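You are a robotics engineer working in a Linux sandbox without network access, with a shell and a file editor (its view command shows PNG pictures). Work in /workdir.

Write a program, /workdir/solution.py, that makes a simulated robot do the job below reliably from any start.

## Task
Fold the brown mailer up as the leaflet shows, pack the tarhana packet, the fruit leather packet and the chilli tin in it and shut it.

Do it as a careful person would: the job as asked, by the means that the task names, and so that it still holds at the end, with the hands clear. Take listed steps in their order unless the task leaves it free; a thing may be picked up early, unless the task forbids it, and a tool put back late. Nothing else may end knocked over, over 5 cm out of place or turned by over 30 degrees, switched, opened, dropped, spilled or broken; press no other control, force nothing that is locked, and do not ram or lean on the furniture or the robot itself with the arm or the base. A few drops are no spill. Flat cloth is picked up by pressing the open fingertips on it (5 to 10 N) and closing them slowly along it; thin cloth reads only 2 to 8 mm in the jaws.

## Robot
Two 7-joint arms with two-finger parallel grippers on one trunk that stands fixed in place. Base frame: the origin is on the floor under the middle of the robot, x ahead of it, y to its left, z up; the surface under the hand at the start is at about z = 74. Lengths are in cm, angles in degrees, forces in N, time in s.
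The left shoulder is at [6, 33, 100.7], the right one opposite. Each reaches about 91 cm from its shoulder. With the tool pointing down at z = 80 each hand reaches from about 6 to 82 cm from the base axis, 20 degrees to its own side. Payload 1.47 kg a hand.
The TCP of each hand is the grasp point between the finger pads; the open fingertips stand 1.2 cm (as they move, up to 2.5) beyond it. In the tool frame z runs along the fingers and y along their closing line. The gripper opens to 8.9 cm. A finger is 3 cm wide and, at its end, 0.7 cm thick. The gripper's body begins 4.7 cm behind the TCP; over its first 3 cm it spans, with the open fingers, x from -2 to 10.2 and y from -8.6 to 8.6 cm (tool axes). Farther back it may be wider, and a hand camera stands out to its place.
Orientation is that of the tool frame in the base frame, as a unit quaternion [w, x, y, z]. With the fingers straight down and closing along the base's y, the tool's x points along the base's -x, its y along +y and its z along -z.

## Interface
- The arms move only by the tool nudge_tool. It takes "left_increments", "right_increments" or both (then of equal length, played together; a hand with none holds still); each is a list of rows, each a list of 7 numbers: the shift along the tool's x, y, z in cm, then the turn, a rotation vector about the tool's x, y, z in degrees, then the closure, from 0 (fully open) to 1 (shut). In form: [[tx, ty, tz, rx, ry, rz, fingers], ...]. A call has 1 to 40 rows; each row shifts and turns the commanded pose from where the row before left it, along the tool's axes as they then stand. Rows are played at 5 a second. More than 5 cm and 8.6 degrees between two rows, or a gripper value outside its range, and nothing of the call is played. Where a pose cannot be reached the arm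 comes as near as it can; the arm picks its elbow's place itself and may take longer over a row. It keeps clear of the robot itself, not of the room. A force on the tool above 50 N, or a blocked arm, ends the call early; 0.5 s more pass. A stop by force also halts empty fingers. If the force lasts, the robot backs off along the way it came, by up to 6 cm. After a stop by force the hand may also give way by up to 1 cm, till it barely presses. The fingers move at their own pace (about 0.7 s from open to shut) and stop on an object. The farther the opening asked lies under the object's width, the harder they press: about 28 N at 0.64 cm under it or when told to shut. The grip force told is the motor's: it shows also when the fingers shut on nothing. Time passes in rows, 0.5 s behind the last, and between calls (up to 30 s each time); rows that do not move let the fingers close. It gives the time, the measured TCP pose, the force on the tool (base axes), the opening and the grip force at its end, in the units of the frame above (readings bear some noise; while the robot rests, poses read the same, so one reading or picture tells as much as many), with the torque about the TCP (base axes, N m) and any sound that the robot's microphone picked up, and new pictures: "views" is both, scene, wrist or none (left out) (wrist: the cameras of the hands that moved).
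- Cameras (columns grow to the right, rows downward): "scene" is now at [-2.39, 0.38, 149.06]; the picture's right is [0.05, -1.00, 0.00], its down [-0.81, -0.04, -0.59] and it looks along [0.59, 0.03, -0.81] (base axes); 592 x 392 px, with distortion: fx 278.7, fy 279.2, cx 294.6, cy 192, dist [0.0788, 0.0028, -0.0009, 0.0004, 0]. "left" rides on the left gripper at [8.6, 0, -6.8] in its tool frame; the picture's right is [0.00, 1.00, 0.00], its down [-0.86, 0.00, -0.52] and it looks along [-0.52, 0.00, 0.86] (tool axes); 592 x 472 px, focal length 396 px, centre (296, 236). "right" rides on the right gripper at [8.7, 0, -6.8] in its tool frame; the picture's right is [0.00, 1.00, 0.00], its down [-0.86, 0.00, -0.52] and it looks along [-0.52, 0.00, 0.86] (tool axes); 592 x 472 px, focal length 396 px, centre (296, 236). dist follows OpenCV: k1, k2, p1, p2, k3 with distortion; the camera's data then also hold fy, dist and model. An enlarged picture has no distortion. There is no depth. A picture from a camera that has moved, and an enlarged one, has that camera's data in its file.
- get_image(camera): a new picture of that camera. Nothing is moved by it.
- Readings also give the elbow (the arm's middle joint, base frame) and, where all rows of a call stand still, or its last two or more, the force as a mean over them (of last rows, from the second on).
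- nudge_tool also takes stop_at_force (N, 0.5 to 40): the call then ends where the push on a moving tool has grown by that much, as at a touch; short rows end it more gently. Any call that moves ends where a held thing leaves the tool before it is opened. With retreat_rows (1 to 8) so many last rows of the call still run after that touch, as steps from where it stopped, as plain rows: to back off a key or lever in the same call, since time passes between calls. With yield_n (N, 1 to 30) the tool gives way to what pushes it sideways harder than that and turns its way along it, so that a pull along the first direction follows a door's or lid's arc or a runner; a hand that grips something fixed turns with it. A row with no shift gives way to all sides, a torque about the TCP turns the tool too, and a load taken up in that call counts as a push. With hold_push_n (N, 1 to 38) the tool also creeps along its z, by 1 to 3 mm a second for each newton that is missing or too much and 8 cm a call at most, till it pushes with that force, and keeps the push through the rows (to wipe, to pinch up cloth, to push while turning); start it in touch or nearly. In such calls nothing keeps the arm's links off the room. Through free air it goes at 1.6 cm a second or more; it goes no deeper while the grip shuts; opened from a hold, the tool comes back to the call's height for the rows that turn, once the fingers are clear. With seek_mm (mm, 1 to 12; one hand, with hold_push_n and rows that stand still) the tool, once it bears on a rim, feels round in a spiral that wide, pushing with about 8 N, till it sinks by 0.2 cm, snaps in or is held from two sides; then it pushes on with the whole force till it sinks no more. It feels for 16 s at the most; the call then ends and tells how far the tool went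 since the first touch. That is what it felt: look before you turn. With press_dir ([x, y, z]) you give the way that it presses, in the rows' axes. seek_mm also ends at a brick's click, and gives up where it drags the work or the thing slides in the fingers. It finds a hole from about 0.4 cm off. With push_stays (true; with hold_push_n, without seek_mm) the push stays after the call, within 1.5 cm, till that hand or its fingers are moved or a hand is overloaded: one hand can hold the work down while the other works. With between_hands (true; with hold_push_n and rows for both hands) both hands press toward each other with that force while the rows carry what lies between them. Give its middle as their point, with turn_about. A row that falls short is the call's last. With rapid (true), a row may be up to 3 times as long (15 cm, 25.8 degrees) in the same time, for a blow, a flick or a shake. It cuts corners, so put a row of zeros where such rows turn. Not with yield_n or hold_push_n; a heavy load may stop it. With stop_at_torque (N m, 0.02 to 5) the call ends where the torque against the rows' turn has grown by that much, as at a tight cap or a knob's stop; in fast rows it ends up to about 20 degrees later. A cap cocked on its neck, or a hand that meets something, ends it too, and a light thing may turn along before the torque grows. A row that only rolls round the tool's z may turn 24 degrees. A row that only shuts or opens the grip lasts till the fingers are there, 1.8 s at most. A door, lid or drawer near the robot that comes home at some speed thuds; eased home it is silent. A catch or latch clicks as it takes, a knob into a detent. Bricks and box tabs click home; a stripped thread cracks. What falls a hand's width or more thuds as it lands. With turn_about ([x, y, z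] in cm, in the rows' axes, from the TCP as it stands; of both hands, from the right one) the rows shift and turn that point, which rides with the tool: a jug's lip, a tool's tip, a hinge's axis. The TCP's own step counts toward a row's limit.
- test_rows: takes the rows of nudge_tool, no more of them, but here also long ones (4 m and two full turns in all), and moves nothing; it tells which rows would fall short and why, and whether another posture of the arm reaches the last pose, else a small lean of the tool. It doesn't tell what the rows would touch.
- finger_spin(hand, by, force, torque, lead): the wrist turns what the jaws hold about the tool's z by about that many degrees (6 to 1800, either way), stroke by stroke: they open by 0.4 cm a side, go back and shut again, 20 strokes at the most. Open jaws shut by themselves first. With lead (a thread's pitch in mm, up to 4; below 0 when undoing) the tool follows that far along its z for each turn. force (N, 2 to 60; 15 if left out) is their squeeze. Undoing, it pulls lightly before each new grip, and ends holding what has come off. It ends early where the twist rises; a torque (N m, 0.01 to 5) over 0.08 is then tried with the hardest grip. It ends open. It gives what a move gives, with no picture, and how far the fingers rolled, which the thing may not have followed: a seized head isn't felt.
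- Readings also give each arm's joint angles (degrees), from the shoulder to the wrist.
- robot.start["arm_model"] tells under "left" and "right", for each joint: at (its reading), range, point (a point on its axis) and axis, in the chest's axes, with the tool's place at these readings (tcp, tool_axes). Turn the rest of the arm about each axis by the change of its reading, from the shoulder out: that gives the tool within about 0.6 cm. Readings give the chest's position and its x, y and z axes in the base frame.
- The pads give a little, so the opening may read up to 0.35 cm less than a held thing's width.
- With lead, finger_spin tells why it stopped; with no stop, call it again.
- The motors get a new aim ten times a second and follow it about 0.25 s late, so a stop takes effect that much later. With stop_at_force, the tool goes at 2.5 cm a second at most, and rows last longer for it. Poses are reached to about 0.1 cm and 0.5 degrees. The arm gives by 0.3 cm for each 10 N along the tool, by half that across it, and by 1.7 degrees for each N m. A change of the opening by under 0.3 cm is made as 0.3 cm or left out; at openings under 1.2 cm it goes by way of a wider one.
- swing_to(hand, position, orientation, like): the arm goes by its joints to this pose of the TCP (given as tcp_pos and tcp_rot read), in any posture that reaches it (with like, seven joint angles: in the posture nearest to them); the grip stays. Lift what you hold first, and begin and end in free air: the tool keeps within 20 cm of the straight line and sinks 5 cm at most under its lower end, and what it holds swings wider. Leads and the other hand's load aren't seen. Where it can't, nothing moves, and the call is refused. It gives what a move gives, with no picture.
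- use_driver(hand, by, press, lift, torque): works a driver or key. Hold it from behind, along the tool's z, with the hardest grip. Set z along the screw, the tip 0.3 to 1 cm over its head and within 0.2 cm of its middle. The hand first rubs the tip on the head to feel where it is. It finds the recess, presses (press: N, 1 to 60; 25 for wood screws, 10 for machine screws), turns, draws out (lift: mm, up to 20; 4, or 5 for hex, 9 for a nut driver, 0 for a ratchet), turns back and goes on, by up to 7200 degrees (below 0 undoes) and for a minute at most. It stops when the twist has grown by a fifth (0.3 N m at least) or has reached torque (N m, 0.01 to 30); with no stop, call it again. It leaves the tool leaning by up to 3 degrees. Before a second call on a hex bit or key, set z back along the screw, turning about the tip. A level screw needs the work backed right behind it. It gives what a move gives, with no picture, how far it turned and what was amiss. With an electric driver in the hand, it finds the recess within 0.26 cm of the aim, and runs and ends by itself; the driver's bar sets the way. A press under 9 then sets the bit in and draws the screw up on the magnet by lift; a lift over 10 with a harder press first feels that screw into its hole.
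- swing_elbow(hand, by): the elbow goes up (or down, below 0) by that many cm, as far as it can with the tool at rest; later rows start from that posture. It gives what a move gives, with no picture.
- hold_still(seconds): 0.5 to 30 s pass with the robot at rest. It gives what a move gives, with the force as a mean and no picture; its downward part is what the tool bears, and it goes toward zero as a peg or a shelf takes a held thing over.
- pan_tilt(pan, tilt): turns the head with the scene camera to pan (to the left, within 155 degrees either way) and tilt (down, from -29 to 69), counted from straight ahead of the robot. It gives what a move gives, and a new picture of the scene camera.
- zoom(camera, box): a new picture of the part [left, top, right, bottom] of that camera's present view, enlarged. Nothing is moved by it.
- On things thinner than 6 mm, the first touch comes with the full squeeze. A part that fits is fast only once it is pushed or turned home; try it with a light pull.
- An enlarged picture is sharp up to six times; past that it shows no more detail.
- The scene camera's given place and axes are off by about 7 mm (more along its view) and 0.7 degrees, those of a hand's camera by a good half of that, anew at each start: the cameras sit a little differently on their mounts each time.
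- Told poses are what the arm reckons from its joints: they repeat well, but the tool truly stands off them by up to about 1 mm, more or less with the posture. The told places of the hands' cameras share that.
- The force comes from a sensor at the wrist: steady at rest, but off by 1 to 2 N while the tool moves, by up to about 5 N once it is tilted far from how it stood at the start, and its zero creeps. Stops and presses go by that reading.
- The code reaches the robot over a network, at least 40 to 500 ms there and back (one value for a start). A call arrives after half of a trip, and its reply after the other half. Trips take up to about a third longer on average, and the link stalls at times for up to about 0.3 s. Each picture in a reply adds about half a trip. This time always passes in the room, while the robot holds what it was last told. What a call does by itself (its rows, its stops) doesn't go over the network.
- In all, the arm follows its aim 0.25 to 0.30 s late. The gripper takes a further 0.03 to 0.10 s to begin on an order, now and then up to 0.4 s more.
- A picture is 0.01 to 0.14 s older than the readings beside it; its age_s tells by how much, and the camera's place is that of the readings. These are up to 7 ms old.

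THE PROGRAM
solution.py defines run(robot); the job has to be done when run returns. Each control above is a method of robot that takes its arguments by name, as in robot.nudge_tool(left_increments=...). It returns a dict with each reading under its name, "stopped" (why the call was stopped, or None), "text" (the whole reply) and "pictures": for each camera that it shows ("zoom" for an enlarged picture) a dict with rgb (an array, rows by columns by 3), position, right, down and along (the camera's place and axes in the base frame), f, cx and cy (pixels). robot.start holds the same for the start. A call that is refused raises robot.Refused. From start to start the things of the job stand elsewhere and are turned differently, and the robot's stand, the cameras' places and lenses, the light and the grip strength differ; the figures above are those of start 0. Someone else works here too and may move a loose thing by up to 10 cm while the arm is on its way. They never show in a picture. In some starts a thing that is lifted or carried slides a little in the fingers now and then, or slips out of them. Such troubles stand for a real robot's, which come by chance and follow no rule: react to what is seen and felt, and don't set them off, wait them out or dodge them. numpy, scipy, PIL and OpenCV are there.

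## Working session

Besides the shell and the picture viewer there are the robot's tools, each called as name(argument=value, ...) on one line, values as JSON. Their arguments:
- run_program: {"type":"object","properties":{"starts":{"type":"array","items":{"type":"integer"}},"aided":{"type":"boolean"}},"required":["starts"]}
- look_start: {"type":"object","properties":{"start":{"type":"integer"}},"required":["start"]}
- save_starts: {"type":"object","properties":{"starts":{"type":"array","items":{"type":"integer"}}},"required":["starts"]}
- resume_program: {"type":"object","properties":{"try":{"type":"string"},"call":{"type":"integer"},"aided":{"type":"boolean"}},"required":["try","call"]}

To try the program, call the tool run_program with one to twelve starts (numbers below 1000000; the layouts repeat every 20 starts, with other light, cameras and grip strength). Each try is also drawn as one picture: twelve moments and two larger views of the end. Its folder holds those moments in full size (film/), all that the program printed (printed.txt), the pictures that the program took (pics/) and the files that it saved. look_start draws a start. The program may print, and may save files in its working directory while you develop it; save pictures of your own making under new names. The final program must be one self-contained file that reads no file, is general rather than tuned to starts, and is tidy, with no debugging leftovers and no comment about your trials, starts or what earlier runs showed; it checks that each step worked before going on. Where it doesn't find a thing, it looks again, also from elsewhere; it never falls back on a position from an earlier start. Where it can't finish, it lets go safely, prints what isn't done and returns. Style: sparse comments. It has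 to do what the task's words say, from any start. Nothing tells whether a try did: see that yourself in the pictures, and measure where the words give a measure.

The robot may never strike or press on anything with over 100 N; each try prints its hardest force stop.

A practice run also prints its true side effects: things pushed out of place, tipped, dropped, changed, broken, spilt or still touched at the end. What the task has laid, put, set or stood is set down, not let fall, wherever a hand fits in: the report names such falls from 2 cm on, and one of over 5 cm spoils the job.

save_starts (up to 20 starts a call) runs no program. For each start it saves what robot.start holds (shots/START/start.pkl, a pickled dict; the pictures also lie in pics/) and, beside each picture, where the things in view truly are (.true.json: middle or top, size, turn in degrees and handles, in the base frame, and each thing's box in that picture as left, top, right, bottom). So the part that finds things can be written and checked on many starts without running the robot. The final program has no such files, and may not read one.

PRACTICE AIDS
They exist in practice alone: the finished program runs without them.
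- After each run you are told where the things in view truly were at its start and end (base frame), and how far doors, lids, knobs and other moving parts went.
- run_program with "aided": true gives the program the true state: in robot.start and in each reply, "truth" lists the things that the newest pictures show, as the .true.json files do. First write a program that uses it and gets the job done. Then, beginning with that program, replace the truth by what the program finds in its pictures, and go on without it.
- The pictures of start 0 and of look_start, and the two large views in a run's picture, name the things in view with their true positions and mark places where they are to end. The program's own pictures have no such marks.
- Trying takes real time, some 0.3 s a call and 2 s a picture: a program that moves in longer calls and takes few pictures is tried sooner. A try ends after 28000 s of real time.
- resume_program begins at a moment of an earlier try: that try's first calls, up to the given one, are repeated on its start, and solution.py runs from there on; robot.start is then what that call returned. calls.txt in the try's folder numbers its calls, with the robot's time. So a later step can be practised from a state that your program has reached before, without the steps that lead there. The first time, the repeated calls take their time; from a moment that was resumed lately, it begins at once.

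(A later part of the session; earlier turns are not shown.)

```bash
cd /workdir && cat src/c_arms.py src/d_bench.py
```

```text
WIDE = 8.9


def tip_depth(gap):
    """How far the fingertips stand beyond the TCP at this opening."""
    return np.sqrt(5.5 ** 2 - (gap / 2 - .89) ** 2) - 3


def shoulder(hand):
    return vec(6, -33 * SIDE[hand], TABLE)


def wait(rows):
    return [(None, None, None)] * rows


def grip(gap, rows=4):
    return [(None, None, gap)] + wait(rows)


class Arms:
    """Moves the hands through way points (TCP, tool axes, opening); None keeps a part as it is."""

    def __init__(self, robot):
        self.robot, self.read, self.clicks = robot, dict(robot.start), 0
        self.gap = {hand: min(self.opening(hand), WIDE) for hand in SIDE}
        self.sync()

    def note(self, reply):
        self.read.update(reply)
        self.clicks += str(reply.get('heard')).count('click')
        return reply

    def pose(self, hand):
        w, x, y, z = self.read[hand + '_tcp_rot']
        return vec(*self.read[hand + '_tcp_pos']), Rotation.from_quat([x, y, z, w]).as_matrix()

    def opening(self, hand):
        return self.read[hand + '_opening']

    def force(self, hand):
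        return vec(*self.read[hand + '_ft_force'])

    def joints(self, hand):
        return vec(*self.read[hand + '_joint angles'])

    def sync(self):
        self.aim = {hand: self.pose(hand) for hand in SIDE}

    def steps(self, hand, way, step, turn):
        (p, R), gap, out = self.aim[hand], self.gap[hand], []
        for point in way:
            q, S, g = (old if new is None else new for old, new in zip((p, R, gap), point))
            r = turn_between(R, S)
            n = max(1, int(np.ceil(max(np.linalg.norm(q - p) / step, np.linalg.norm(r) / turn) - 1e-6)))
            out += [(p + (q - p) * f, R @ cv2.Rodrigues(np.radians(r * f))[0], gap + (g - gap) * f)
                    for f in np.arange(1, n + 1) / n]
            p, R, gap = q, S, g
        return out

    def play(self, ways, step=3., turn=8., spare=3, **options):
        """Runs the ways of one or both hands; gives the reason if a force stopped them."""
        paths = {hand: self.steps(hand, way, step, turn) for hand, way in ways.items()}
        count = max(map(len, paths.values()))
        for first in range(0, count, 40):
            rows, last = {}, min(first + 40, count) - 1
            for hand, path in paths.items():
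                rows[hand + '_increments'] = []
                for k in range(first, last + 1):
                    (p, R), (q, S, gap) = self.aim[hand], path[min(k, len(path) - 1)]
                    closure = np.clip(1 - gap / WIDE, 0, 1)
                    rows[hand + '_increments'].append([*map(float, (*(R.T @ (q - p)), *turn_between(R, S), closure))])
                    self.aim[hand], self.gap[hand] = (q, S), gap
            aims = {hand: [(*self.aim[hand], None)] for hand in SIDE}
            stopped = self.note(self.robot.nudge_tool(**rows, **options))['stopped']
            short = [hand for hand in paths if self.lags(hand)]
            if stopped:
                self.sync()
                row = re.search(r'row (\d+)', stopped)
                last = min(last, first + int(row.group(1)) - 1) if row else last
                self.gap.update({hand: path[min(last, len(path) - 1)][2] for hand, path in paths.items()})
                if 'left the tool' not in stopped or not spare:
                    return stopped
            elif short:
                self.aim.update({hand: self.pose(hand) for hand in short})
                if not spare:
                    raise Stuck('the %s hand fell short of its way' % short[0])
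            if stopped or short:
                aims.update({hand: path[min(last, len(path) - 1):] for hand, path in paths.items()})
                return self.play(aims, min(step, 1.5) + .01, turn, spare - 1, **options)

    def lags(self, hand):
        """Whether the hand stands farther from its aim than the arm's give explains."""
        (p, R), (q, S) = self.aim[hand], self.pose(hand)
        return (np.linalg.norm(p - q) > .7 + np.linalg.norm(self.force(hand)) / 18
                or np.linalg.norm(turn_between(R, S)) > 6)

    def move(self, hand, *way, **options):
        stopped = self.play({hand: way}, **options)
        if stopped and 'stop_at_force' not in options:
            raise Stuck('the %s hand stopped: %s' % (hand, stopped))
        return stopped

    def shift(self, hand, by, rows=0, **options):
        return self.move(hand, (self.aim[hand][0] + by, None, None), *wait(rows), **options)

    def rest(self, seconds):
        self.note(self.robot.hold_still(seconds=seconds))

    def chain(self, hand, angles):
        model, R, t = self.robot.start['arm_model'][hand], np.eye(3), vec(*self.robot.start['chest position'])
        points, axes = [], []
        for angle, at, point, axis in zip(angles, model['at'], np.array(model['point']), np.array(model['axis'])):
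            points.append(R @ point + t)
            axes.append(R @ axis)
            S = rot(axis, angle - at)
            R, t = R @ S, R @ (point - S @ point) + t
        return R @ model['tcp'] + t, R @ np.array(model['tool_axes']).T, np.array(points), np.array(axes)

    def posture(self, hand, p, R, rolls=(-120, 0, 120)):
        """Joint angles, with the elbow up and clear of their limits, that reach this pose; else None."""
        low, high = np.array(self.robot.start['arm_model'][hand]['range'], float).T
        high[3] -= 6
        best = None
        for twist in (0, 60, -60):
            for roll in rolls:
                q = vec(30, 10, 0, 115, twist, 60, roll)
                for _ in range(40):
                    t, S, points, axes = self.chain(hand, q)
                    error = np.r_[(p - t) / 20, cv2.Rodrigues(R @ S.T)[0].ravel()]
                    if abs(error).max() < 2e-3:
                        cost = 3 * (q[6] / 175) ** 4 + (q[4] / 120) ** 2 + (q[5] < 0) + 2 * (q[5] < -40)
                        best = (cost, q) if best is None or cost < best[0] else best
                        break
                    J = np.vstack([np.cross(axes, t - points).T / 20, axes.T])
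                    J[:, 2] = 0
                    d = J.T @ np.linalg.solve(J @ J.T + 1e-3 * np.eye(6), error)
                    q = np.clip(q + np.degrees(d) * min(1, .5 / (abs(d).max() + 1e-9)), low + 2, high - 2)
            if best and best[0] < .7:
                break

    def swing(self, hand, p, R, angles=None):
        angles = self.posture(hand, p, R) if angles is None else angles
        x, y, z, w = map(float, Rotation.from_matrix(R).as_quat())
        like = {} if angles is None else {'like': angles.tolist()}
        for goal in (p, p + 2 * UP, p + 4 * UP):
            try:
                reply = self.robot.swing_to(hand=hand, position=goal.tolist(), orientation=[w, x, y, z], **like)
            except self.robot.Refused:
                continue
            self.note(reply)
            self.sync()
            if reply['stopped']:
                raise Stuck('the %s hand stopped: %s' % (hand, reply['stopped']))
            return
        raise Stuck('the %s hand finds no way to the work' % hand)

    def rise(self, hand, height):
        p = self.aim[hand][0]
        if p[2] < TABLE + height - .5:
            self.move(hand, (vec(p[0], p[1], TABLE + height), None, None), step=4.5)

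    def ready(self, hand, point, via):
        """Takes up the posture for a way point at `via`, well above the work, and goes there."""
        p, R, gap = point
        here = self.aim[hand][0]
        self.move(hand, (.6 * vec(here[0], here[1], max(here[2], via[2] - 6)) + .4 * via, None, gap),
                  (via, None, gap), step=4.5)
        goal = self.posture(hand, p, R)
        if goal is None:
            raise Stuck('the %s hand cannot reach the work' % hand)
        self.swing(hand, via, R, self.posture(hand, via, R, [goal[6]]))
        self.move(hand, point, step=4.5)

    def travel(self, hand, p, R, gap=None):
        """A straight move that rolls the hand the way round that its last joint allows."""
        goal = self.posture(hand, p, R)
        if goal is None:
            raise Stuck('the %s hand cannot reach the work' % hand)
        p0, R0 = self.aim[hand]
        wanted = (goal[6] - self.joints(hand)[6]) * SIDE[hand]
        roll = wanted + wrap(bearing(R0.T @ R[:, 0]) - wanted)
        rest = np.radians(turn_between(R0 @ rot(UP, roll), R))
        self.move(hand, *[(p0 + (p - p0) * f, R0 @ rot(UP, roll * f) @ cv2.Rodrigues(rest * f)[0], gap)
                          for f in np.arange(1, 7) / 6], step=4.5, turn=8.4)

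    def touch(self, hand, point, force=2.5, above=1., below=.6):
        """Comes down on a way point until something is felt; tells whether it was."""
        p, R, gap = point
        self.move(hand, (p + UP * above, R, gap))
        return bool(self.move(hand, (p - UP * below, R, gap), step=.3, stop_at_force=force))


def finger_points(gap):
    """Points on both fingers, from the middle of their tips, in tool axes."""
    points = []
    for h in np.r_[0, .09, np.arange(.3, 6.5, .1)]:
        x, y = np.interp(h, [0, .09, .3], [1.25, 1.46, 1.55]), np.interp(h, [0, .9, 6.5], [.45, 1.3, 4.4])
        section = [(a, b) for a in np.linspace(-x, x, 9) for b in (0, y)]
        section += [(a, b) for a in (-x, x) for b in np.linspace(0, y, 5)[1:-1]]
        points += [(a, s * (gap / 2 + b), -h) for a, b in section for s in (-1, 1)]
    return np.array(points)


def bear(name, angles, R, out, along=0., gap=0., key=(0, 0, 0), clear=0., finger=0, length=None):
    """Where the tips' middle goes for the fingers to touch a panel's outer face, with the tool point `key`
    lying `out` from the hinge and `along` it. `finger` (+1, -1) counts only that one."""
    hinge, e, side, normal = panel(name, angles)
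    points = finger_points(gap)
    points = (points[points[:, 1] * finger >= 0] - key) @ R.T
    over = (out + points @ e < (length or PANELS[name][3])) & (abs(along + points @ side) < PANELS[name][4])
    depth = (points[over] @ normal).max() + CARD / 2 + clear
    return hinge + out * e + along * side - depth * normal - R @ key


class Bench:
    """What is known of the table, the mailer and the items, and the ways to look again."""

    def __init__(self, robot):
        self.robot, self.arms = robot, Arms(robot)
        self.mounts = {camera: np.zeros(6) for camera in ('scene', 'left', 'right')}
        self.pose, self.angles, self.items = None, dict.fromkeys(PANELS, 0.), {}
        self.scene = self.edge = self.room = self.load = self.fallen = None
        self.failures, self.calibrated = 0, False

    def at(self, *point):
        M, c = placed(self.pose)
        return c + M @ vec(*point)

    def way(self, *by):
        return rot(UP, self.pose[2]) @ vec(*by)

    def tip(self, point, R, gap=0., key=(0, 0, 0)):
        """Way point for the tips' middle (plus `key`, in tool axes), given in the mailer's frame."""
        S = rot(UP, self.pose[2]) @ R
        return self.at(*point) - S @ (UP * tip_depth(gap) + key), S, gap

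    def post(self, hand):
        return vec(np.clip(self.pose[0] - 3, 40, 52), self.pose[1] - 24 * SIDE[hand], TABLE + 26)

    def ready(self, hand, point):
        self.arms.ready(hand, point, self.post(hand))

    def retire(self, *hands):
        for hand in hands:
            here, post = self.arms.aim[hand][0], self.post(hand)
            self.arms.move(hand, (.6 * vec(*here[:2], max(here[2], post[2] - 6)) + .4 * post, None, None),
                           (post, None, None), step=4.5)

    def hold(self, hand, point, depth):
        """Presses the work down. A later swing or force stop of either hand takes the push away."""
        if not self.arms.touch(hand, point):
            raise Stuck('found nothing to hold down')
        self.arms.shift(hand, -depth * UP, 2)

    def let_go(self):
        """Puts back what is carried, loosens the fingers and draws both hands back the way they point."""
        arms = self.arms
        arms.sync()
        if self.load:
            self.put_back(*self.load)
        for hand in sorted(SIDE, key=lambda hand: -arms.opening(hand)):
            p, R = arms.aim[hand]
            if p[2] < TABLE + 21:
                gap = min(arms.opening(hand) + 2, WIDE) if arms.opening(hand) > .15 else 0
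                arms.move(hand, (p - .3 * R[:, 2], R, gap), *wait(3))
                arms.move(hand, (p - 8 * R[:, 2] + UP, R, gap), step=.5, stop_at_force=15)
            arms.rise(hand, 24)
        if self.pose is not None:
            self.retire(*SIDE)

    def stand_aside(self):
        for hand, s in SIDE.items():
            self.arms.rise(hand, 26)
            self.arms.swing(hand, vec(28, -52 * s, TABLE + 28), lean(0, X, X))

    def view(self, camera):
        view = View(self.robot.get_image(camera=camera)['pictures'][camera], camera, self.mounts)
        if camera == 'scene':
            self.scene = view
        return view

    def close_up(self, points):
        pixels = self.scene.pixel(points)
        middle, (height, width) = (pixels.min(0) + pixels.max(0)) / 2, self.scene.size
        half = vec(width, height) / 2 * np.clip(((np.ptp(pixels, axis=0) + 16) / (width, height)).max(), .17, 1)
        middle = np.clip(middle, half, vec(width, height) - half)
        box = [int(c) for c in (*(middle - half), *(middle + half))]
        return View(self.robot.zoom(camera='scene', box=box)['pictures']['zoom'], 'scene', self.mounts)

    def glances(self):
        """Views of the whole table: first as the head stands, then with it turned, then from the hands."""
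        yield self.view('scene')
        self.stand_aside()
        for pan in (0, 25, -25, 0):
            self.robot.pan_tilt(pan=pan, tilt=52)
            yield self.view('scene')
        for hand, s in SIDE.items():
            for y in (45, 20):
                self.arms.swing(hand, vec(45, -y * s, TABLE + 32), lean(10, X, -X + .5 * s * Y))
                yield self.view(hand)
            self.stand_aside()

    def side_view(self, hand):
        s = SIDE[hand]
        self.ready(hand, self.tip((20 * s, 2, 22), lean(20, -s * X, Y), WIDE))
        self.arms.rest(.5)
        return self.view(hand)

    def locate(self, *options, free=(), side=None):
        """Finds the mailer, tells which of the options (sets of fold angles) it shows and measures the free ones."""
        options = [{**self.angles, **option} for option in options or [{}]]
        beside = [self.side_view(side)] if side else []
        pose, angles, glances = self.pose, options[0], self.glances()
        while True:
            if pose is not None:
                view = self.close_up(np.vstack([face for option in options for face in Mailer(option).faces(pose)]))
                angles = judge([view] + beside, pose, options)
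                state, share = fit(Mailer(angles, free), [*pose, *(angles[name] for name in free)], [view],
                                   [2, 2, 5] + [15] * len(free), (2.5, 1.2, .6, .35), not self.calibrated)
                if share > .6:
                    break
            view = next(glances, None)
            if view is None:
                raise Stuck('cannot find the mailer')
            pose = search(view, Mailer(angles), vec(55, 0, 0) if pose is None else pose, range(-180, 180, 5))
            pose = search(view, Mailer(angles), pose, range(-4, 5, 2))
        self.pose = state[:3]
        self.angles = {**judge([view] + beside, self.pose, options), **dict(zip(free, state[3:]))}

    def confirm(self):
        """Makes sure that no bare table shows where the mailer should be."""
        view = self.view('scene')
        inside = cv2.erode(view.cover(Mailer(self.angles).faces(self.pose)), np.ones((5, 5))) > 0
        if view.table[inside].mean() > .025:
            raise Stuck('the mailer is no longer where it was')

    def calibrate(self):
        """Fits the flat blank in the head's view and in two of each hand, which tells how the cameras sit."""
        body, middle = Mailer(), self.at(0, 5.5, 0)
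        views = [self.close_up(np.vstack(body.faces(self.pose)))]
        for hand, s in SIDE.items():
            for camera, off in ((-X + .3 * s * Y, vec(-12, -5 * s, 0)), (-s * Y, vec(-2, -15 * s, 0))):
                p = middle + off - shoulder(hand)
                p = shoulder(hand) + p * min(1, 62 / np.linalg.norm(p)) + 24 * UP
                self.arms.swing(hand, p, lean(0, X, camera))
                self.arms.rest(.5)
                views.append(self.view(hand))
            self.arms.swing(hand, vec(28, -52 * s, TABLE + 28), lean(0, X, X))
        pose, share = fit(body, self.pose, views, [5, 5, 10], (4, 2, 1, .5, .3), calibrate=True)
        if share < .5:
            raise Stuck('the cameras do not agree on the blank')
        self.pose, self.calibrated = pose, True

    def on_table(self):
        return (MAP[..., 0] > self.edge) & (MAP[..., 0] < self.edge + 60) & (abs(MAP[..., 1]) < 70)

    def seek(self, item):
        for view in self.glances():
            state = find_item(view, item, (55, 0), self.on_table())
            if state is not None:
                self.items[item] = state
                return
        raise Stuck('cannot find the ' + item.name)

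    def survey(self):
        self.stand_aside()
        self.robot.pan_tilt(pan=0, tilt=52)
        self.locate()
        self.calibrate()
        view = self.view('scene')
        top = view.plan(view.table) > .5
        self.edge = MAP[np.argmax(top[:, abs(MAP[0, :, 1]) < 50].mean(1) > .3), 0, 0] + 1
        for item in ITEMS:
            self.seek(item)
        loose = view.cover(Mailer().faces(self.pose) + [f for item in ITEMS for f in item.faces(self.items[item])])
        free = (top | (view.plan(cv2.dilate(loose, np.ones((7, 7)))) > .5) | (MAP[..., 0] < self.edge + 2))
        free = cv2.morphologyEx(free.astype(np.uint8), cv2.MORPH_CLOSE, np.ones((7, 7)))
        self.room = cv2.distanceTransform(free, cv2.DIST_L2, 5) * CELL

    # Picking up and setting down

    def grasps(self, item, hand, leans):
        """Tool axes that take the item across its width, the most upright and easiest first."""
        x, y, yaw = self.items[item]
        reach = vec(x, y, TABLE) - shoulder(hand)
        if item.round:
            yaw = bearing(reach)
        options = []
        for turn in (0, 180):
            upright = lean(0, X, rot(UP, yaw + turn) @ X)
            for pitch, tilt in leans:
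                R = upright @ rot(Y, pitch) @ rot(X, tilt)
                if R[:, 2] @ reach > -1e-6:
                    options.append((pitch + 2.5 * abs(tilt) + abs(wrap(yaw + turn - bearing(reach))) / 200, R))
        return [R for _, R in sorted(options, key=lambda option: option[0])]

    def pick(self, item, tips, leans=((0, 0),)):
        """Takes the item with the fingertips `tips` above the table, looking again on the way; gives the hand."""
        arms, margin = self.arms, 2.4
        for _ in range(8):
            state = self.items[item]
            hand = 'left' if state[1] > 0 else 'right'
            for R in self.grasps(item, hand, leans):
                lowest = tips + 1.3 * abs(R[2, 0]) + item.width / 2 * abs(R[2, 1])
                p = vec(*state[:2], TABLE + lowest) - R[:, 2] * tip_depth(item.width)
                hover = p - 9 * R[:, 2]
                if all(arms.posture(hand, q, R) is not None for q in (p + R[:, 2], hover)):
                    break
            else:
                return None
            if np.linalg.norm(arms.aim[hand][0] - hover) > 14 or R[:, 0] @ arms.aim[hand][1][:, 0] < .5:
                arms.rise(hand, 22)
                via = hover + 12 * UP - 8 * unit(hover - shoulder(hand))
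                arms.swing(hand, via, R, arms.posture(hand, via, R, [arms.posture(hand, p, R)[6]]))
            arms.move(hand, (hover, R, WIDE), *wait(1), step=4.5)
            near = np.linalg.norm(MAP[..., :2] - state[:2], axis=2) < 18
            seen = find_item(self.view(hand), item, state, near)
            if seen is None:
                self.seek(item)
                continue
            self.items[item] = seen
            turn = 0 if item.round else wrap(seen[2] - state[2], 180)
            if np.linalg.norm(seen[:2] - state[:2]) > 1.5 or abs(turn) > 12:
                continue
            T = rot(UP, turn)
            p, R = vec(*seen[:2], 0) + T @ (p - vec(*state[:2], 0)), T @ R
            size, margin = self.grasp(hand, item, p, R, margin), 3.6 - margin
            if size == item.width:
                return hand
            if size:
                self.tip_over()
            arms.move(hand, *grip(item.width + 1.2, 3), (hover, None, None))
        raise Stuck('cannot get hold of the ' + item.name)

    def grasp(self, hand, item, p, R, margin):
        """Shuts on the item's width, or on its height if it stands on edge; gives that size, else None."""
        arms = self.arms
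        arms.move(hand, (p - 4.5 * R[:, 2], R, item.width + margin))
        if not arms.move(hand, (p, R, None), step=.5, stop_at_force=5):
            for size in (item.width, item.height):
                if not self.holds(hand):
                    arms.move(hand, *grip(size + .5, 1), *grip(size - (.5 if item.round else .25), 3))
                if self.holds(hand) and abs(arms.opening(hand) - size) < .5:
                    self.load = hand, item, p, R
                    return size

    def tip_over(self):
        """Lets go of an item that stands on edge and pushes it over with the pad of one finger."""
        hand, item, *_ = self.load
        (p, R), self.load = self.arms.aim[hand], None
        way = unit(R[:, 1] * (1, 1, 0)) * (1 if R[0, 1] > 0 else -1)
        top = vec(*p[:2], TABLE + item.width - 1 + tip_depth(WIDE))
        self.arms.move(hand, *grip(WIDE), (top, R, None), (top + 6.5 * way, R, None), *wait(2),
                       (top + 6.5 * way + 5 * UP, R, None), step=1)

    def holds(self, hand):
        return self.arms.read[hand + '_gripper_force'] > 2

    def check_load(self):
        hand, item, *_ = self.load
        if not self.holds(hand):
            self.fallen = item
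            raise Stuck('the %s slipped out of the fingers' % item.name)

    def set_down(self, p, margin):
        """Lowers the held item until it stands, the TCP near p, and lets go."""
        hand, item, *_ = self.load
        self.arms.move(hand, (p - .4 * UP, None, None), step=.4, stop_at_force=3)
        self.arms.move(hand, *grip(item.width + margin, 3))
        self.load = self.fallen = None

    def put_back(self, hand, item, p, R):
        if self.holds(hand):
            self.arms.rise(hand, p[2] - TABLE + 7.2)
            self.arms.travel(hand, p + 7.2 * UP, R)
            self.set_down(p, 2.4)
        self.load = None
```

```bash
cd /workdir && cat src/e_open.py src/f_fold.py; cat build.py
```

```text
LEANS = [(pitch, tilt) for pitch in (0, 12, 24, 36, 48) for tilt in (0, 6, -6, 12, -12)]

# A stroke turns the blank about one pressing finger while the other hand pushes an edge. Places are u + iv.
PUSHES = [(18.3 * s + 5.85j * t, -1j * t) for s in (-1, 1) for t in (-1, 1)]
PUSHES += [push for s in (-1, 1) for push in ((20.95 * s, -s), (12.85 * s + 19.2j, -s),
                                              (3.5 * s + 28.45j, -1j), (6 * s - 11.62j, 1j))]
PIVOTS = [u + 1j * v for u in (-6, 0, 6) for v in (-8, -3, 3, 9, 15, 21)] + [-13, 13, -18, 18]
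STROKES = np.array([(pivot, edge - 1.55 * way, way) for pivot in PIVOTS for edge, way in PUSHES
                    if abs(edge - pivot) > 14 and abs(((edge - pivot) / way).imag) > 11])
LEVERS = ((STROKES[:, 0] - STROKES[:, 1]) / STROKES[:, 2]).imag
CORNERS = np.array(whole([(3, -11.6), (8, -11.6), (13, -11), (14.8, -9), (21, -5.7), (21, 0), (21, 5.7), (14.8, 10),
                          (13, 17), (13, 21.5), (7.5, 27.7), (2.5, 28.5)])) @ (1, 1j)


class Layout(Bench):
    """Clears the items to the sides and lays the blank square, its front wall over the table's edge."""

    def parking(self, item, slack=0.):
        """Cells of the map where the item is out of the way and within easy reach."""
        s = -np.sign(self.items[item][1])
        x, y = MAP[..., 0], MAP[..., 1]
        good = (self.room > 7 - slack) & (x > self.edge + 8 - slack) & (-s * y > 38 - slack)
        good &= np.hypot(x - 6, y + 33 * s) < 64
        if not self.angles['front']:
            good &= np.linalg.norm(MAP - self.at(0, 5.5, 0), axis=2) > 32 - slack
        for other, state in self.items.items():
            if other is not item:
                good &= np.hypot(x - state[0], y - state[1]) > 13 - slack
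        return good

    def park(self, item):
        arms, hand = self.arms, self.pick(item, .7, LEANS)
        if hand is None:
            raise Stuck('cannot reach the ' + item.name)
        state, (p, R) = self.items[item], arms.aim[hand]
        cost = np.hypot(MAP[..., 0] - self.edge - 12, abs(MAP[..., 1]) - 41)
        cost += 100 * sum(~self.parking(item, slack) for slack in (0, 2, 4))
        here, there = vec(*state[:2], TABLE), MAP[np.unravel_index(cost.argmin(), cost.shape)]
        turn = bearing(there - shoulder(hand)) - bearing(here - shoulder(hand))
        goal, S = there + rot(UP, turn) @ (p - here), rot(UP, turn) @ R
        arms.move(hand, (p + 4.5 * UP, R, None), (goal + 4.5 * UP, S, None))
        self.check_load()
        arms.move(hand, (goal + 2 * UP, S, None))
        self.set_down(goal, 2.4)
        self.items[item] = vec(*there[:2], state[2] + turn)
        arms.move(hand, (goal - 9 * S[:, 2], S, None), *grip(WIDE, 1))

    def clear_table(self):
        self.locate()
        for item in sorted(ITEMS, key=lambda item: -abs(self.items[item][1])):
            self.seek(item)
            if not self.parking(item, 2)[cell(self.items[item])]:
                self.park(item)

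    def pullable(self, poses, margin=0):
        x, y, askew = poses[..., 0], abs(poses[..., 1]), abs(wrap(poses[..., 2] + 90))
        return ((askew < 8 - 2 * margin) & (x > self.edge + 7 + .3 * askew + margin) & (y < 14 - margin)
                & (np.hypot(x + 3, y + 15) < 70 - margin))

    def strokes_from(self, pose, room, least):
        """The poses that one stroke can lead to, each with its row of STROKES and its angle."""
        def world(points):
            return complex(*pose[:2]) + np.exp(1j * np.radians(pose[2])) * points

        def clearance(points):
            return room[cell(np.stack([points.real, points.imag], -1))]

        pivot, finger = world(STROKES[:, :1]), world(STROKES[:, 1:2])
        angles = np.sign(LEVERS)[:, None] * np.arange(0, 110, 3)
        spin = np.exp(1j * np.radians(angles))
        at, middle, centre = (pivot + spin * (p - pivot) for p in (finger, world(5.5j), world(0)))
        s = np.sign((pivot - finger).imag)
        good = (pivot.real > self.edge + 3) & (abs(pivot - 6 - 33j * s) < 77) & (middle.real > self.edge + 8)
        good &= (at.real > self.edge + 4) & (abs(at - 6 + 33j * s) < 68) & ((pivot - at).imag * s > 6)
        good = np.logical_and.accumulate(good & (clearance(at) > 5), 1)
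        rows, columns = np.nonzero(good)
        good[good] = clearance(pivot[rows] + spin[rows, columns, None] * (world(CORNERS) - pivot[rows])).min(1) > least
        good = np.logical_and.accumulate(good, 1) & (abs(angles) > 5)
        poses = np.c_[centre[good].real, centre[good].imag, wrap(pose[2] + angles[good])]
        return poses, np.nonzero(good)[0], angles[good]

    def plan_stroke(self):
        """First of the fewest strokes that bring the blank where it can be drawn to the edge (a beam search)."""
        room = self.room.copy()
        for state in self.items.values():
            room = np.minimum(room, np.linalg.norm(MAP[..., :2] - state[:2], axis=2) - 5)
        least = min(1.5, min(room[cell(self.at(c.real, c.imag, 0))] for c in CORNERS) - .6)
        beam = [(self.pose, None, 0)]
        for _ in range(6):
            found = []
            for pose, first, effort in beam:
                poses, rows, angles = self.strokes_from(pose, room, least)
                firsts = np.c_[rows, angles] if first is None else np.tile(first, (len(rows), 1))
                found.append(np.c_[poses, firsts, effort + 100 / abs(LEVERS[rows])])
            found = np.vstack(found)
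            if not len(found):
                return None
            middle = found[:, 0] + 1j * found[:, 1] + 5.5j * np.exp(1j * np.radians(found[:, 2]))
            done = self.pullable(found, 2)
            cost = abs(wrap(found[:, 2] + 90)) + 1.5 * abs(middle - self.edge - 18) + found[:, 5] - 1000 * done
            found = found[np.argsort(cost)]
            if done.any():
                pivot, finger, normal = STROKES[int(found[0, 3])]
                return (self.at(pivot.real, pivot.imag, 0), self.at(finger.real, finger.imag, 0),
                        self.way(normal.real, normal.imag, 0), found[0, 4])
            kept = np.sort(np.unique(np.rint(found[:, :3] / (3, 3, 12)), axis=0, return_index=True)[1])[:120]
            beam = [(row[:3], row[3:5], row[5]) for row in found[kept]]

    def stroke(self, pivot, finger, normal, angle):
        hand = 'right' if finger[1] < pivot[1] else 'left'
        arms, holder, s, angle = self.arms, OTHER[hand], SIDE[hand], 1.04 * angle + np.sign(angle)
        slant = unit(unit(pivot - shoulder(holder)) - .6 * s * Y)
        press = lean(30, slant, slant)
        pin = pivot - press @ vec(-1.35, 0, tip_depth(0)), press, 0.
        halfway = rot(UP, angle / 2)
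        R = lean(0, X, normal * np.sign(halfway @ normal @ vec(1, -.5 * s, 0)))
        start = finger - 1.2 * normal + UP * tip_depth(0)
        self.ready(holder, (pin[0] + 5 * UP, press, 0.))
        self.ready(hand, (start + 5 * UP, R, 0.))
        self.confirm()
        arms.touch(hand, (start, R, 0.))
        self.hold(holder, (pin[0] + CARD * UP, press, 0.), .3)
        end = finger + UP * (tip_depth(0) + .02)
        arms.move(hand, *[(pivot + rot(UP, a) @ (end - pivot), rot(UP, a) @ R, 0.)
                          for a in np.linspace(0, angle, int(abs(angle) / 4) + 2)], step=1.2)
        arms.shift(hand, .5 * UP - rot(UP, angle) @ normal)
        arms.play({h: [(arms.aim[h][0] + 8 * UP, None, None)] for h in SIDE})
        self.pose = np.r_[(pivot + rot(UP, angle) @ (self.at(0, 0, 0) - pivot))[:2], wrap(self.pose[2] + angle)]
        self.retire(hand, holder)

    def pull(self):
        """Draws the blank to the table's edge by the back edges of its two side flaps."""
        arms, R = self.arms, lean(0, Y, Y)
        for hand, s in SIDE.items():
            self.ready(hand, self.tip((18.3 * s, 8.8, 5), R))
        self.confirm()
        for hand, s in SIDE.items():
            arms.touch(hand, self.tip((18.3 * s, 8.8, 0), R))
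        start, goal, ways = self.pose, vec(self.edge + 7.3, self.pose[1], -90), {hand: [] for hand in SIDE}
        for f in np.linspace(0, 1, 12):
            self.pose = start + f * (goal - start)
            for hand, s in SIDE.items():
                ways[hand].append(self.tip((18.3 * s, 7.35, .02), R))
        arms.play(ways, step=.8)
        arms.play({hand: [self.tip((18.3 * s, 8, w), R) for w in (.5, 10)] for hand, s in SIDE.items()})
        self.retire(*SIDE)

    def square_up(self):
        for _ in range(10):
            self.locate()
            x, y, yaw = self.pose - (self.edge, 0, -90)
            if 5.5 < x < 8.5 and abs(wrap(yaw)) < 4 and abs(y) < 15:
                return
            if self.pullable(self.pose):
                self.pull()
                continue
            stroke = self.plan_stroke()
            if stroke is None:
                break
            self.stroke(*stroke)
        raise Stuck('cannot lay the blank square at the edge of the table')


DOWN = lean(0, Y, -Y)


class Folder(Layout):
    """Folds the walls. A crease springs back by about two fifths, so each is bent well past square."""

    def middle(self):
        return vec(np.clip(self.edge + 8.5, 44, max(56, self.edge + 7.5)), 0, -90)

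    def pinch_front(self, hand, angle=89, along=6., slant=.18):
        """Takes the front wall as a handle, at `angle`, and draws the mailer to the middle; gives the grip's pose."""
        s = SIDE[hand]
        hinge, out, _, _ = panel('front', {'front': angle})
        p, R = hinge + 3 * out + along * s * X, orient(-out - slant * s * X, s * X)
        early = panel('front', {'front': self.angles['front']})[1] - out
        self.ready(hand, self.tip(p + 6 * out + 5 * early, R, 4))
        self.confirm()
        self.arms.move(hand, self.tip(p + .5 * out + 4 * early, R, 4), step=2)
        self.arms.move(hand, self.tip(p, R), *wait(4))
        self.check_pinch(hand)
        self.pose = self.middle()
        self.arms.move(hand, self.tip(p + .1 * UP, R), self.tip(p, R), step=1.5, turn=2)
        return p, R

    def check_pinch(self, hand):
        if self.arms.opening(hand) < .15:
            raise Stuck('the card is not between the fingers')

    def unpinch(self, hand, p, R):
        self.arms.move(hand, self.tip(p + .6 * UP, R, 3), *wait(3), self.tip(p + vec(0, -.5, 7), R, 3))

    def raise_front(self):
        """Ramps the overhanging front wall up on the side of a finger."""
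        self.locate({'front': 0}, {'front': 81})
        if self.angles['front']:
            return
        self.square_up()
        hand = 'right' if self.pose[1] > 0 else 'left'
        holder, s, arms = OTHER[hand], SIDE[hand], self.arms
        press, R = lean(40, s * X, -s * X), lean(35, Y, Y)

        def under(angle):
            return bear('front', {'front': angle}, R, 4.2, 3.5 * s, key=(1.55, 0, 0))

        start = under(0) - .9 * R[:, 0]
        self.ready(holder, self.tip((-8 * s, 6, 14), press, WIDE))
        self.ready(hand, self.tip(start - 10 * R[:, 2], R))
        self.confirm()
        self.hold(holder, self.tip((0, 6.5, 1.1), press, WIDE), 1.1)
        arms.move(hand, self.tip(start, R), step=1)
        arms.move(hand, *[self.tip(under(a), R) for a in range(-5, 146, 5)], step=.6)
        arms.rest(8)
        arms.move(hand, *[self.tip(under(a), R) for a in range(140, 59, -10)], self.tip((6 * s, -12, 10), R), step=2)
        arms.move(holder, self.tip((-2 * s, 6.5, 4), press, WIDE))
        self.retire(hand, holder)
        self.locate({'front': 81}, {'front': 0})
        if not self.angles['front']:
            raise Stuck('the front wall still lies flat')

    def raise_back(self):
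        """Lifts the blank by its front wall to get a finger under a wing, and swings the lid up by it."""
        arms, gap = self.arms, 5.
        low, flat, press = lean(48, -X, Y), lean(75, -X, Y), lean(35, X, -X)
        finger = np.sign(low[0, 1])
        key = vec(0, finger * gap / 2, 0)

        def under(angle):
            R = rot(X, min(.75 * (angle - 12), 72)) @ flat
            return self.tip(bear('right wing', {'back': angle}, R, 2.1, .9, gap, key, finger=finger), R, gap)

        self.measure_back()
        start = self.angles['back']
        if start < 55:
            p, R = self.pinch_front('left', 82, 4.2, 0)
            if start < 20:
                self.ready('right', self.tip((22, 18.5, 6), low, gap, key))
                arms.move('left', self.tip(p + max(0, 8.5 - .8 * start) * UP, R), step=2)
                arms.move('right', self.tip((16, 18.5, .6), low, gap, key), self.tip((11, 18.5, .6), low, gap, key),
                          self.tip((10.3, 18.3, 3), flat, gap, key), step=1.5)
                self.check_pinch('left')
                arms.move('left', self.tip(p, R), step=2)
            else:
                q, S, _ = under(start - 7)
                self.ready('right', (q + self.way(9, 0, 2), S, gap))
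                arms.move('right', (q + self.way(4, 0, 0), S, gap), (q, S, gap), step=1.5)
            self.unpinch('left', p, R)
            arms.move('left', self.tip((-2, -.5, 9), press), self.tip((-2, -.5, 3), press))
            arms.move('left', self.tip((-2, -.5, .1), press), step=.4)
            arms.move('right', *map(under, np.arange(max(20, start), 101, 5)), *wait(4),
                      *map(under, range(95, 54, -5)), step=1.2)
            arms.move('left', self.tip((-4, -.5, 8), press), self.tip((-13.5, -1.5, 8), press))
            self.hold('left', self.tip((-13.5, -1.5, 1.1), press), 1.1)
            arms.move('right', *map(under, range(55, 136, 5)), *wait(10), *map(under, range(130, 64, -5)), step=1.2)
            arms.shift('right', self.way(7, 0, 0))
            arms.move('left', self.tip((-14, -1.5, 4), press))
            self.retire(*SIDE)
            self.angles['back'] = 72
            self.measure_back()
        if self.angles['back'] < 55:
            raise Stuck('the back wall did not come up')

    def measure_back(self):
        self.locate({}, *({'back': angle} for angle in range(0, 106, 5)), free=['back'])

    def set_back(self):
        """The side walls roll over the ears only if the back wall rests at least square."""
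        self.measure_back()
        for top in (164, 166, 169, 172):
            if self.angles['back'] < 91:
                self.overbend_back(top)
        if self.angles['back'] < 87:
            raise Stuck('the back wall does not stay up')

    def overbend_back(self, top):
        """Tips the lid forward from behind, then bears on the back wall itself."""
        arms, press, key = self.arms, lean(35, X, -X), vec(-1.4, 0, 0)

        def behind(angle, out, along=-2.5, clear=0):
            R = lean(np.interp(angle, [70, 110], [20, 0]), Y, Y)
            hinge, e, _, normal = panel('back', {'back': angle})
            points = (finger_points(0) - key) @ R.T
            depth = (points[out + points @ e < 22.2] @ normal).max() + CARD / 2 + clear
            return self.tip(hinge + out * e + along * X - depth * normal, R, 0, key)

        first = self.angles['back'] - 6
        p, R, _ = behind(first, 20.3, 2, 1)
        self.ready('right', (p + self.way(16, 0, 1), R, 0))
        self.ready('left', self.tip((-15, -1.5, 8), press))
        self.confirm()
        self.hold('left', self.tip((-13.5, -1.5, 1.1), press), 1.1)
        arms.move('right', (p, R, 0), *[behind(a, 20.3, 2) for a in np.linspace(first, 125, 11)],
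                  behind(125, 12), behind(128, 4.6), *[behind(a, 4.6) for a in (132, 136, 140)], step=1.8)
        arms.move('right', *[behind(a, 4.6) for a in np.linspace(140, top, 12)], step=.3)
        arms.rest(10)
        arms.move('right', *[behind(a, 4.6) for a in np.linspace(top, 128, 9)], behind(125, 12),
                  *[behind(a, 20.3, 2) for a in range(125, 74, -5)], step=2)
        arms.shift('right', 6 * UP)
        arms.move('left', self.tip((-14, -1.5, 4), press))
        self.retire(*SIDE)
        self.angles.update({'back': 94, 'left back ear': -35, 'right back ear': -35})
        self.measure_back()

    def fold_ears(self, hand, top=152):
        arms, s, holder = self.arms, SIDE[hand], OTHER[hand]
        front, back, R = hand + ' front ear', hand + ' back ear', lean(55, -s * X, -Y)
        self.locate({}, *({back: angle} for angle in (-25, -35, -45, -55)), free=['back'])
        held = self.pinch_front(holder)
        ears = [(ear, f) for ear, f in ((front, 1), (back, -1)) if self.angles[ear] < 70]
        for ear, f in ears:
            def outside(angle, clear=0.):
                out = np.interp(angle, [60, 100, 125, 150], [4.3, 3.2, 3.2, 4])
                key = (1.3 * f * np.clip((90 - angle) / 20, -1, 1), 0, 0)
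                angles = {**self.angles, 'front': 89, ear: max(angle, -35)}
                bent_back = panel(ear, {**angles, ear: angle})[1] - panel(ear, angles)[1]
                u, v, w = bear(ear, angles, R, out, .8 * f, key=key, clear=clear) + PANELS[ear][3] * bent_back
                return vec(u, v, max(w, 1.7))

            first = max(self.angles[ear] - 15, -80)
            start = outside(first, 1.)
            if ear == ears[0][0]:
                self.ready(hand, self.tip((20 * s, start[1], start[2] + 5), R))
            arms.move(hand, self.tip((17 * s, start[1], start[2] + 2), R), *wait(1), self.tip(start, R), step=2.5)
            arms.move(hand, *[self.tip(outside(a), R) for a in (*np.arange(first, top, 10), top)], *wait(2), step=1)
            arms.rest(4)
            arms.move(hand, *[self.tip(outside(a), R) for a in np.arange(top, 69, -10)], step=1.5)
            arms.shift(hand, self.way(7 * s, 0, 2))
        self.unpinch(holder, *held)
        self.retire(hand, holder)
        self.locate(*({front: a, back: b} for a in (88, 25, 0, -35) for b in (88, 25, 0, -35, -55, -75)), side=hand)
        if min(self.angles[front], self.angles[back]) < 70:
            raise Stuck('an ear on the %s still stands out' % hand)

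    def side_angles(self, hand, outer, top, inner):
        return {hand + ' outer': outer, hand + ' top': top, hand + ' inner': inner}

    def crease_side(self, hand, p, held):
        """Lifts the box a little to get a finger under the side flap, stands that up and starts its roll."""
        arms, s, gap, along = self.arms, SIDE[hand], 4.5, -2.3
        R = lean(45, -s * X, -Y)
        finger = np.sign(s * R[0, 1])
        key = vec(0, finger * gap / 2, 0)

        def under(*angles):
            return self.tip(bear(hand + ' inner', self.side_angles(hand, *angles), R, 3.8, along, gap, key,
                                 finger=finger), R, gap)

        self.ready(hand, self.tip((25 * s, along, 8), R, gap, key))
        arms.move(OTHER[hand], self.tip(p + 3.5 * UP, held), step=2)
        arms.move(hand, *[self.tip((u * s, along, .5), R, gap, key) for u in (24, 19.3)], step=1.5)
        self.check_pinch(OTHER[hand])
        arms.move(OTHER[hand], self.tip(p, held), step=1.5)
        arms.move(hand, *[under(a, 0, 0) for a in range(15, 91, 5)], *wait(4),
                  *[under(90, .6 * a, .4 * a) for a in range(10, 111, 10)], *wait(5), step=1)
        arms.move(hand, *[under(90, .6 * a, .4 * a) for a in range(100, 49, -10)],
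                  *[under(a, 30, 15) for a in range(85, 39, -5)], step=1.5)
        arms.shift(hand, self.way(4 * s, 0, 4))
        self.angles.update(self.side_angles(hand, 49, 46, 2))

    def roll_in(self, hand, along):
        """Straddles the wall and turns its inner half down into the box."""
        arms, s, inner = self.arms, SIDE[hand], hand + ' inner'

        def axes(slant):
            return rot(UP, -.8 * s * slant) @ lean(slant, -s * X, -Y)

        finger = -np.sign(s * axes(12)[0, 1])

        def against(name, angles, out, gap, which=finger, slant=12):
            return self.tip(bear(name, self.side_angles(hand, *angles), axes(slant), out, along, gap,
                                 (0, which * gap / 2, 0), finger=which), axes(slant), gap)

        def astride(total):
            top = min(total - 10, 98)
            hinge, out, side, normal = panel(inner, self.side_angles(hand, 90, top, total - top))
            p = hinge + np.interp(total, [105, 150], [3.9, 4.9]) * out - CARD / 2 * normal + along * side
            slant = np.interp(total, [100, 140], [12, 0])
            gap = (9.47 + np.interp(total, [95, 120], [1, .1]) - s * p[0]) / np.cos(np.radians(slant))
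            return self.tip(p, axes(slant), gap, (0, finger * gap / 2, 0))

        now = vec(*(self.angles[name] for name in self.side_angles(hand, 0, 0, 0)))
        path = [now - (12, 0, 0), *np.linspace(now - (5, 0, 0), (89, *now[1:]), 8)]
        if now[2] < 20:
            path = [against(inner, a, 3.9, 6.2) for a in (*path, *np.linspace(path[-1], (89, 52, 45), 6))]
        else:
            outer = partial(against, hand + ' outer', which=-finger, slant=18)
            path = [outer(a, 4.6, 8.5) for a in path] + [outer(path[-1], 4.9, 5)]
        p, R, gap = path[0]
        self.ready(hand, (p + self.way(s, 0, 7), R, gap))
        arms.move(hand, path[0], step=2)
        arms.move(hand, *path, *wait(2), step=1)
        if arms.move(hand, *map(astride, (100, 110, 120, 130, 140, 150, 157)), *wait(2), step=.4, stop_at_force=25):
            raise Stuck('the %s wall is in the way of the fingers' % hand)

    def squeeze(self, hand, along):
        """Pinches the foot of the rolled wall, till its tabs stand over their slots."""
        arms, s = self.arms, SIDE[hand]
        arms.move(hand, *[self.tip((s * (9.47 - max(gap, 1) / 2), along, 1), DOWN, gap)
                          for gap in (2.2, 2.2, 1.7, 1.7, 1.3, 1.3, .95, .95, .6)], *wait(3), step=.4)
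        # The tabs scrape over the floor; easing the grip lets the inner half ride up on them.
        for gap in (.6, .6, .6, 0, 0, 0):
            if arms.opening(hand) > 1:
                arms.rest(3)
                arms.move(hand, *grip(arms.opening(hand) + .4, 3), *grip(gap, 4))
        jammed = arms.opening(hand) > 1.1
        arms.move(hand, self.over_wall(hand, along, 1.5, 3), *wait(3), self.over_wall(hand, along, 8, 3))
        if jammed:
            raise Stuck('the %s wall has jammed' % hand)

    def over_wall(self, hand, along, height, gap=0.):
        return self.tip((8.98 * SIDE[hand], along, height), DOWN, gap)

    def straddle(self, hand, along, height):
        self.arms.move(hand, self.over_wall(hand, along, 9, 3), *wait(2), self.over_wall(hand, along, 6.5, 3))
        if self.arms.move(hand, self.over_wall(hand, along, height, 3), step=.5, stop_at_force=8):
            raise Stuck('the fingers do not go over the %s wall' % hand)

    def seat(self, hand, along):
        """Presses on the rolled wall, so that its tabs click into the slots."""
        self.arms.move(hand, self.over_wall(hand, along, 8), *wait(2), self.over_wall(hand, along, 6.4))
        for force in (18, 25, 32):
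            self.arms.move(hand, self.over_wall(hand, along, 4), step=.2, stop_at_force=force)
            if self.arms.clicks > 1:
                break
        self.arms.move(hand, self.over_wall(hand, along, 9))

    def fold_side(self, hand):
        stages = [self.side_angles(hand, *angles) for angles in (
            (90, 90, 90), (48, 55, 46), (48, 55, 62), (49, 46, 2), (49, 65, 4), (49, 0, 0), (0, 0, 0))]
        self.locate({}, *stages, side=hand if self.failures else None)
        arms, held = self.arms, self.pinch_front(OTHER[hand])
        if self.angles[hand + ' top'] < 20:
            self.crease_side(hand, *held)
        if self.angles[hand + ' outer'] < 80:
            along, arms.clicks = (-.8, -2, 0)[self.failures % 3], 0
            self.roll_in(hand, along)
            self.squeeze(hand, along)
            self.seat(hand, -1.5)
        else:
            self.ready(hand, self.over_wall(hand, 0, 9))
        for along in (-2.5, .5):
            if arms.clicks < 2:
                self.straddle(hand, along, 2.5)
                self.squeeze(hand, along)
                self.seat(hand, along)
        self.unpinch(OTHER[hand], *held)
        self.retire(*SIDE)
        self.locate(*stages)
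        if self.angles[hand + ' outer'] < 80 or (not arms.clicks and self.failures < 4):
            raise Stuck('the tabs of the %s wall did not click in' % hand)
        self.angles.update(front=90, back=91)
"""build.py [dev [LAST]] ; env PEEK="fn:cams,fn:cams" (cams: scene h left right). No args -> final solution.py"""
import sys,glob,py_compile,os
src=''.join(open(f).read() for f in sorted(glob.glob('/workdir/src/[a-g]_*.py')))
if len(sys.argv)>1:
    peek=dict(p.split(':') for p in os.environ.get('PEEK','').split(',') if p)
    src+='\nLAST,PEEK=%r,%r\n'%((sys.argv[2:]+[None])[0],peek)+open('/workdir/dev/shim.py').read()
if os.environ.get('X'): src+='\nARG=%r\n'%os.environ.get('ARG','')+open('/workdir/dev/xlib.py').read()+open(os.environ['X']).read()
open('/workdir/solution.py','w').write(src); py_compile.compile('/workdir/solution.py',doraise=True)
```

```bash
cd /workdir && cat dev/shim.py | head -100; grep locate runs/076_start358/log.txt | tail
```

```text
import pickle, traceback, builtins
np.set_printoptions(precision=1, suppress=True, linewidth=200)
NAMES = {'front wall': 'front', 'back wall': 'back', 'lid': 'lid', 'tuck flap': 'flap'}
for h_ in SIDE:
    NAMES.update({h_ + ' front ear': h_ + ' front ear', h_ + ' back ear': h_ + ' back ear', h_ + ' outer wall': h_ + ' outer',
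                  h_ + ' wall top': h_ + ' top', h_ + ' inner wall': h_ + ' inner', h_ + ' lid wing': h_ + ' wing'})
def short(n): return {'front': 'F', 'back': 'B', 'lid': 'lid', 'flap': 'flap'}.get(n) or ''.join(w[0] for w in n.split())
class Spy:
    def __init__(s, robot):
        s.r, s.start, s.n, s.T, s.fresh, s.pics, s.job, s.log = robot, robot.start, 0, {}, [], [], None, open('log.txt', 'w')
        s.clock, s.Refused, s.stage, s.quiet = 0, robot.Refused, 'start', False
    def say(s, *a, loud=False):
        t = '[%d %.0fs] ' % (s.n, s.clock) + ' '.join(map(str, a)); builtins.print(t, file=s.log, flush=True)
        if loud: builtins.print(t[:170])
    def __getattr__(s, name):
        def call(**kw):
            s.n += 1
            try: r = getattr(s.r, name)(**kw)
            except Exception as e: s.say('REFUSED', name, str(e)[:300]); raise
            s.clock = r.get('clock', s.clock)
            if r.get('truth') and r.get('pictures'):
                s.fresh = [t['name'] for t in r['truth']]; s.T.update({t['name']: t for t in r['truth']})
            fn = '/'.join([f.name for f in traceback.extract_stack()[-9:-1] if f.name not in ('move', 'play', 'shift', 'run', 'w', '<module>', 'attempt', 'spied', 'main')][-3:])
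            for k, p in r.get('pictures', {}).items():
                q = dict(p); q['rgb'] = cv2.imencode('.jpg', p['rgb'][..., ::-1], [1, 97, cv2.IMWRITE_JPEG_SAMPLING_FACTOR, cv2.IMWRITE_JPEG_SAMPLING_FACTOR_444])[1].tobytes()
                s.pics.append(dict(n=s.n, cam=k, pic=q, truth=r.get('truth'), pose=s.job.pose, angles=dict(s.job.angles), mounts=dict(s.job.mounts), stage=s.stage, fn=fn, edge=s.job.edge))
            if r.get('heard'): s.say('heard', r['heard'], fn)
            if r.get('stopped') and 'as much as was asked' not in r['stopped']: s.say('STOP', fn, r['stopped'][:110])
            for l in r.get('text', '').split('\n'):
                if l and l.split(':')[0] not in r and not l.startswith(('truth', 'pic', 'stopped')): s.say('LINE', fn, l[:200])
            if name == 'nudge_tool':
                for h in SIDE:
                    if h + '_increments' in kw:
                        e = vec(*r[h + '_tcp_pos']) - s.job.arms.aim[h][0]; F = vec(*r[h + '_ft_force']); j = r[h + '_joint angles']
                        odd = not r['stopped'] and np.linalg.norm(e) > .5 + np.linalg.norm(F) / 18
                        s.say('   ', fn, h[0], 'e', e, 'F', F, 'o', r[h + '_opening'], r[h + '_gripper_force'], np.round(j).astype(int), 'OFF' if odd else '')
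            return r
        return call
    def truth(s, all=False):
        m = s.T.get('brown mailer'); j = s.job
        if j.pose is None: return 'no pose'
        o = 'pose %s (B%.0f lid%.0f)' % (j.pose, j.angles['back'], j.angles['lid'])
        if not m: return o + ' ' + ' '.join('%s=%.0f' % (short(k), a) for k, a in j.angles.items() if a and k not in ('back', 'lid'))
        o += ' err %s' % wrap(j.pose - vec(*m['centre'][:2], m['yaw']))
        for n, k in NAMES.items():
            t = s.T.get('brown mailer ' + n)
            if t and 'brown mailer ' + n in s.fresh and (abs(t['now'] - j.angles[k]) > 2.5 or k in ('back', 'lid') and t['now'] > 5): o += ' %s=%.0f/%.0f' % (short(k), t['now'], j.angles[k])
        return o
    def local(s, item):
        t, m = s.T.get(item.name), s.T.get('brown mailer')
        if t and m: return np.r_[(vec(*t['centre']) - vec(*m['centre'][:2], TABLE)) @ rot(UP, m['yaw']), wrap(t['yaw'] - m['yaw'] - 90, 180), t.get('tilt', 0)]
def watch(name):
    f = getattr(Packer, name)
    def w(self, *a, **k):
        r = f(self, *a, **k); spy = self.robot
        if name == 'locate': spy.say('locate', spy.truth())
        elif name == 'moved': spy.say('moved', r, spy.truth())
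        elif name == 'pick':
            t = spy.T.get(a[0].name); spy.say('pick', a[0].name, r, self.items[a[0]], t and (t['centre'], t['yaw']))
        elif name == 'seek':
            t = spy.T.get(a[0].name); spy.say('seek', a[0].name, self.items[a[0]], t and (t['centre'], t['yaw']))
        elif name == 'find_packed': spy.say('packed', a[0].name, r, spy.local(a[0]))
        else: spy.say(name, [getattr(x, 'name', x) for x in a if not isinstance(x, np.ndarray)], r)
        return r
    setattr(Packer, name, w)
for n_ in ('locate', 'draw', 'pick', 'stroke', 'pull', 'seek', 'calibrate', 'find_packed'): watch(n_)
PEEKS = globals().get('PEEKS', {})
_play = Arms.play
def play(self, ways, *a, **k):
    r = _play(self, ways, *a, **k); spy = self.robot
    names = [f.name for f in traceback.extract_stack()[-4:-1] if f.name not in ('move', 'shift')]
    if PEEK and names[-1] in PEEK and spy.T:
        hand = list(ways)[0]; T = {}
        for c in [hand if c == 'h' else c for c in PEEK[names[-1]].split()]:
            spy.get_image(camera=c); T.update({n: spy.T[n] for n in spy.fresh})
        o = ' '.join('%s=%.0f' % (short(k), T['brown mailer ' + n]['now']) for n, k in NAMES.items() if 'brown mailer ' + n in T and (k in ('back', 'lid', 'flap') or 'wing' in k))
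        p, R = self.pose(hand)
        if names[-1] in ('pack', 'park', 'carry_in', 'push'): o = ' '.join('%s %s t%s' % (i.name[:5], (vec(*T[i.name]['centre']) - p) @ R, T[i.name].get('tilt')) for i in ITEMS if i.name in T and np.linalg.norm(vec(*T[i.name]['centre']) - p) < 7)
        spy.say('peek', names[-1], hand[0], o, 'M', spy.T['brown mailer']['centre'], spy.T['brown mailer']['yaw'])
    return r
Arms.play = play
_attempt, _run = Packer.attempt, run
def attempt(self, step):
    spy = self.robot; spy.job = self; spy.stage = stage = getattr(step, '__name__', None) or step.func.__name__ + ' ' + str(getattr(step.args[0], 'name', step.args[0]))
    def spied():
        try: step()
        except Exception as e:
            spy.say('FAILED', stage, repr(e)[:90], '/'.join('%s:%d' % (f.name, f.lineno) for f in traceback.extract_tb(e.__traceback__)[2:] if f.name not in ('w', 'play')), loud=True); raise
    ok = _attempt(self, spied); spy.say('==', stage, ok, spy.truth())
    return ok and not (LAST and stage.startswith(LAST))
Packer.attempt = attempt
def print(*a): pass
def run(robot):
    spy = Spy(robot)
    try: _run(spy)
    finally: pickle.dump(spy.pics, open('pics.pkl', 'wb')); spy.say('END', spy.stage, loud=True)
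[2 0s] locate pose [ 46.6   0.2 -89.5] (B84 lid0) err [-0.   0.2  0.5] lfe=84/88 rfe=92/88 rbe=-52/-55
[26 516s] locate pose [ 46.8   0.1 -89.3] (B84 lid0) err [0.1 0.2 0.7] lfe=84/88 rfe=92/88 rbe=81/88
[27 516s] locate pose [ 46.7   0.1 -89.3] (B84 lid0) err [0.  0.2 0.7] lfe=84/88 rfe=92/88 rbe=81/88
[59 589s] locate pose [ 46.5   0.  -89.7] (B84 lid0) err [0.  0.1 0.3] lfe=84/88 lbe=83/88
```

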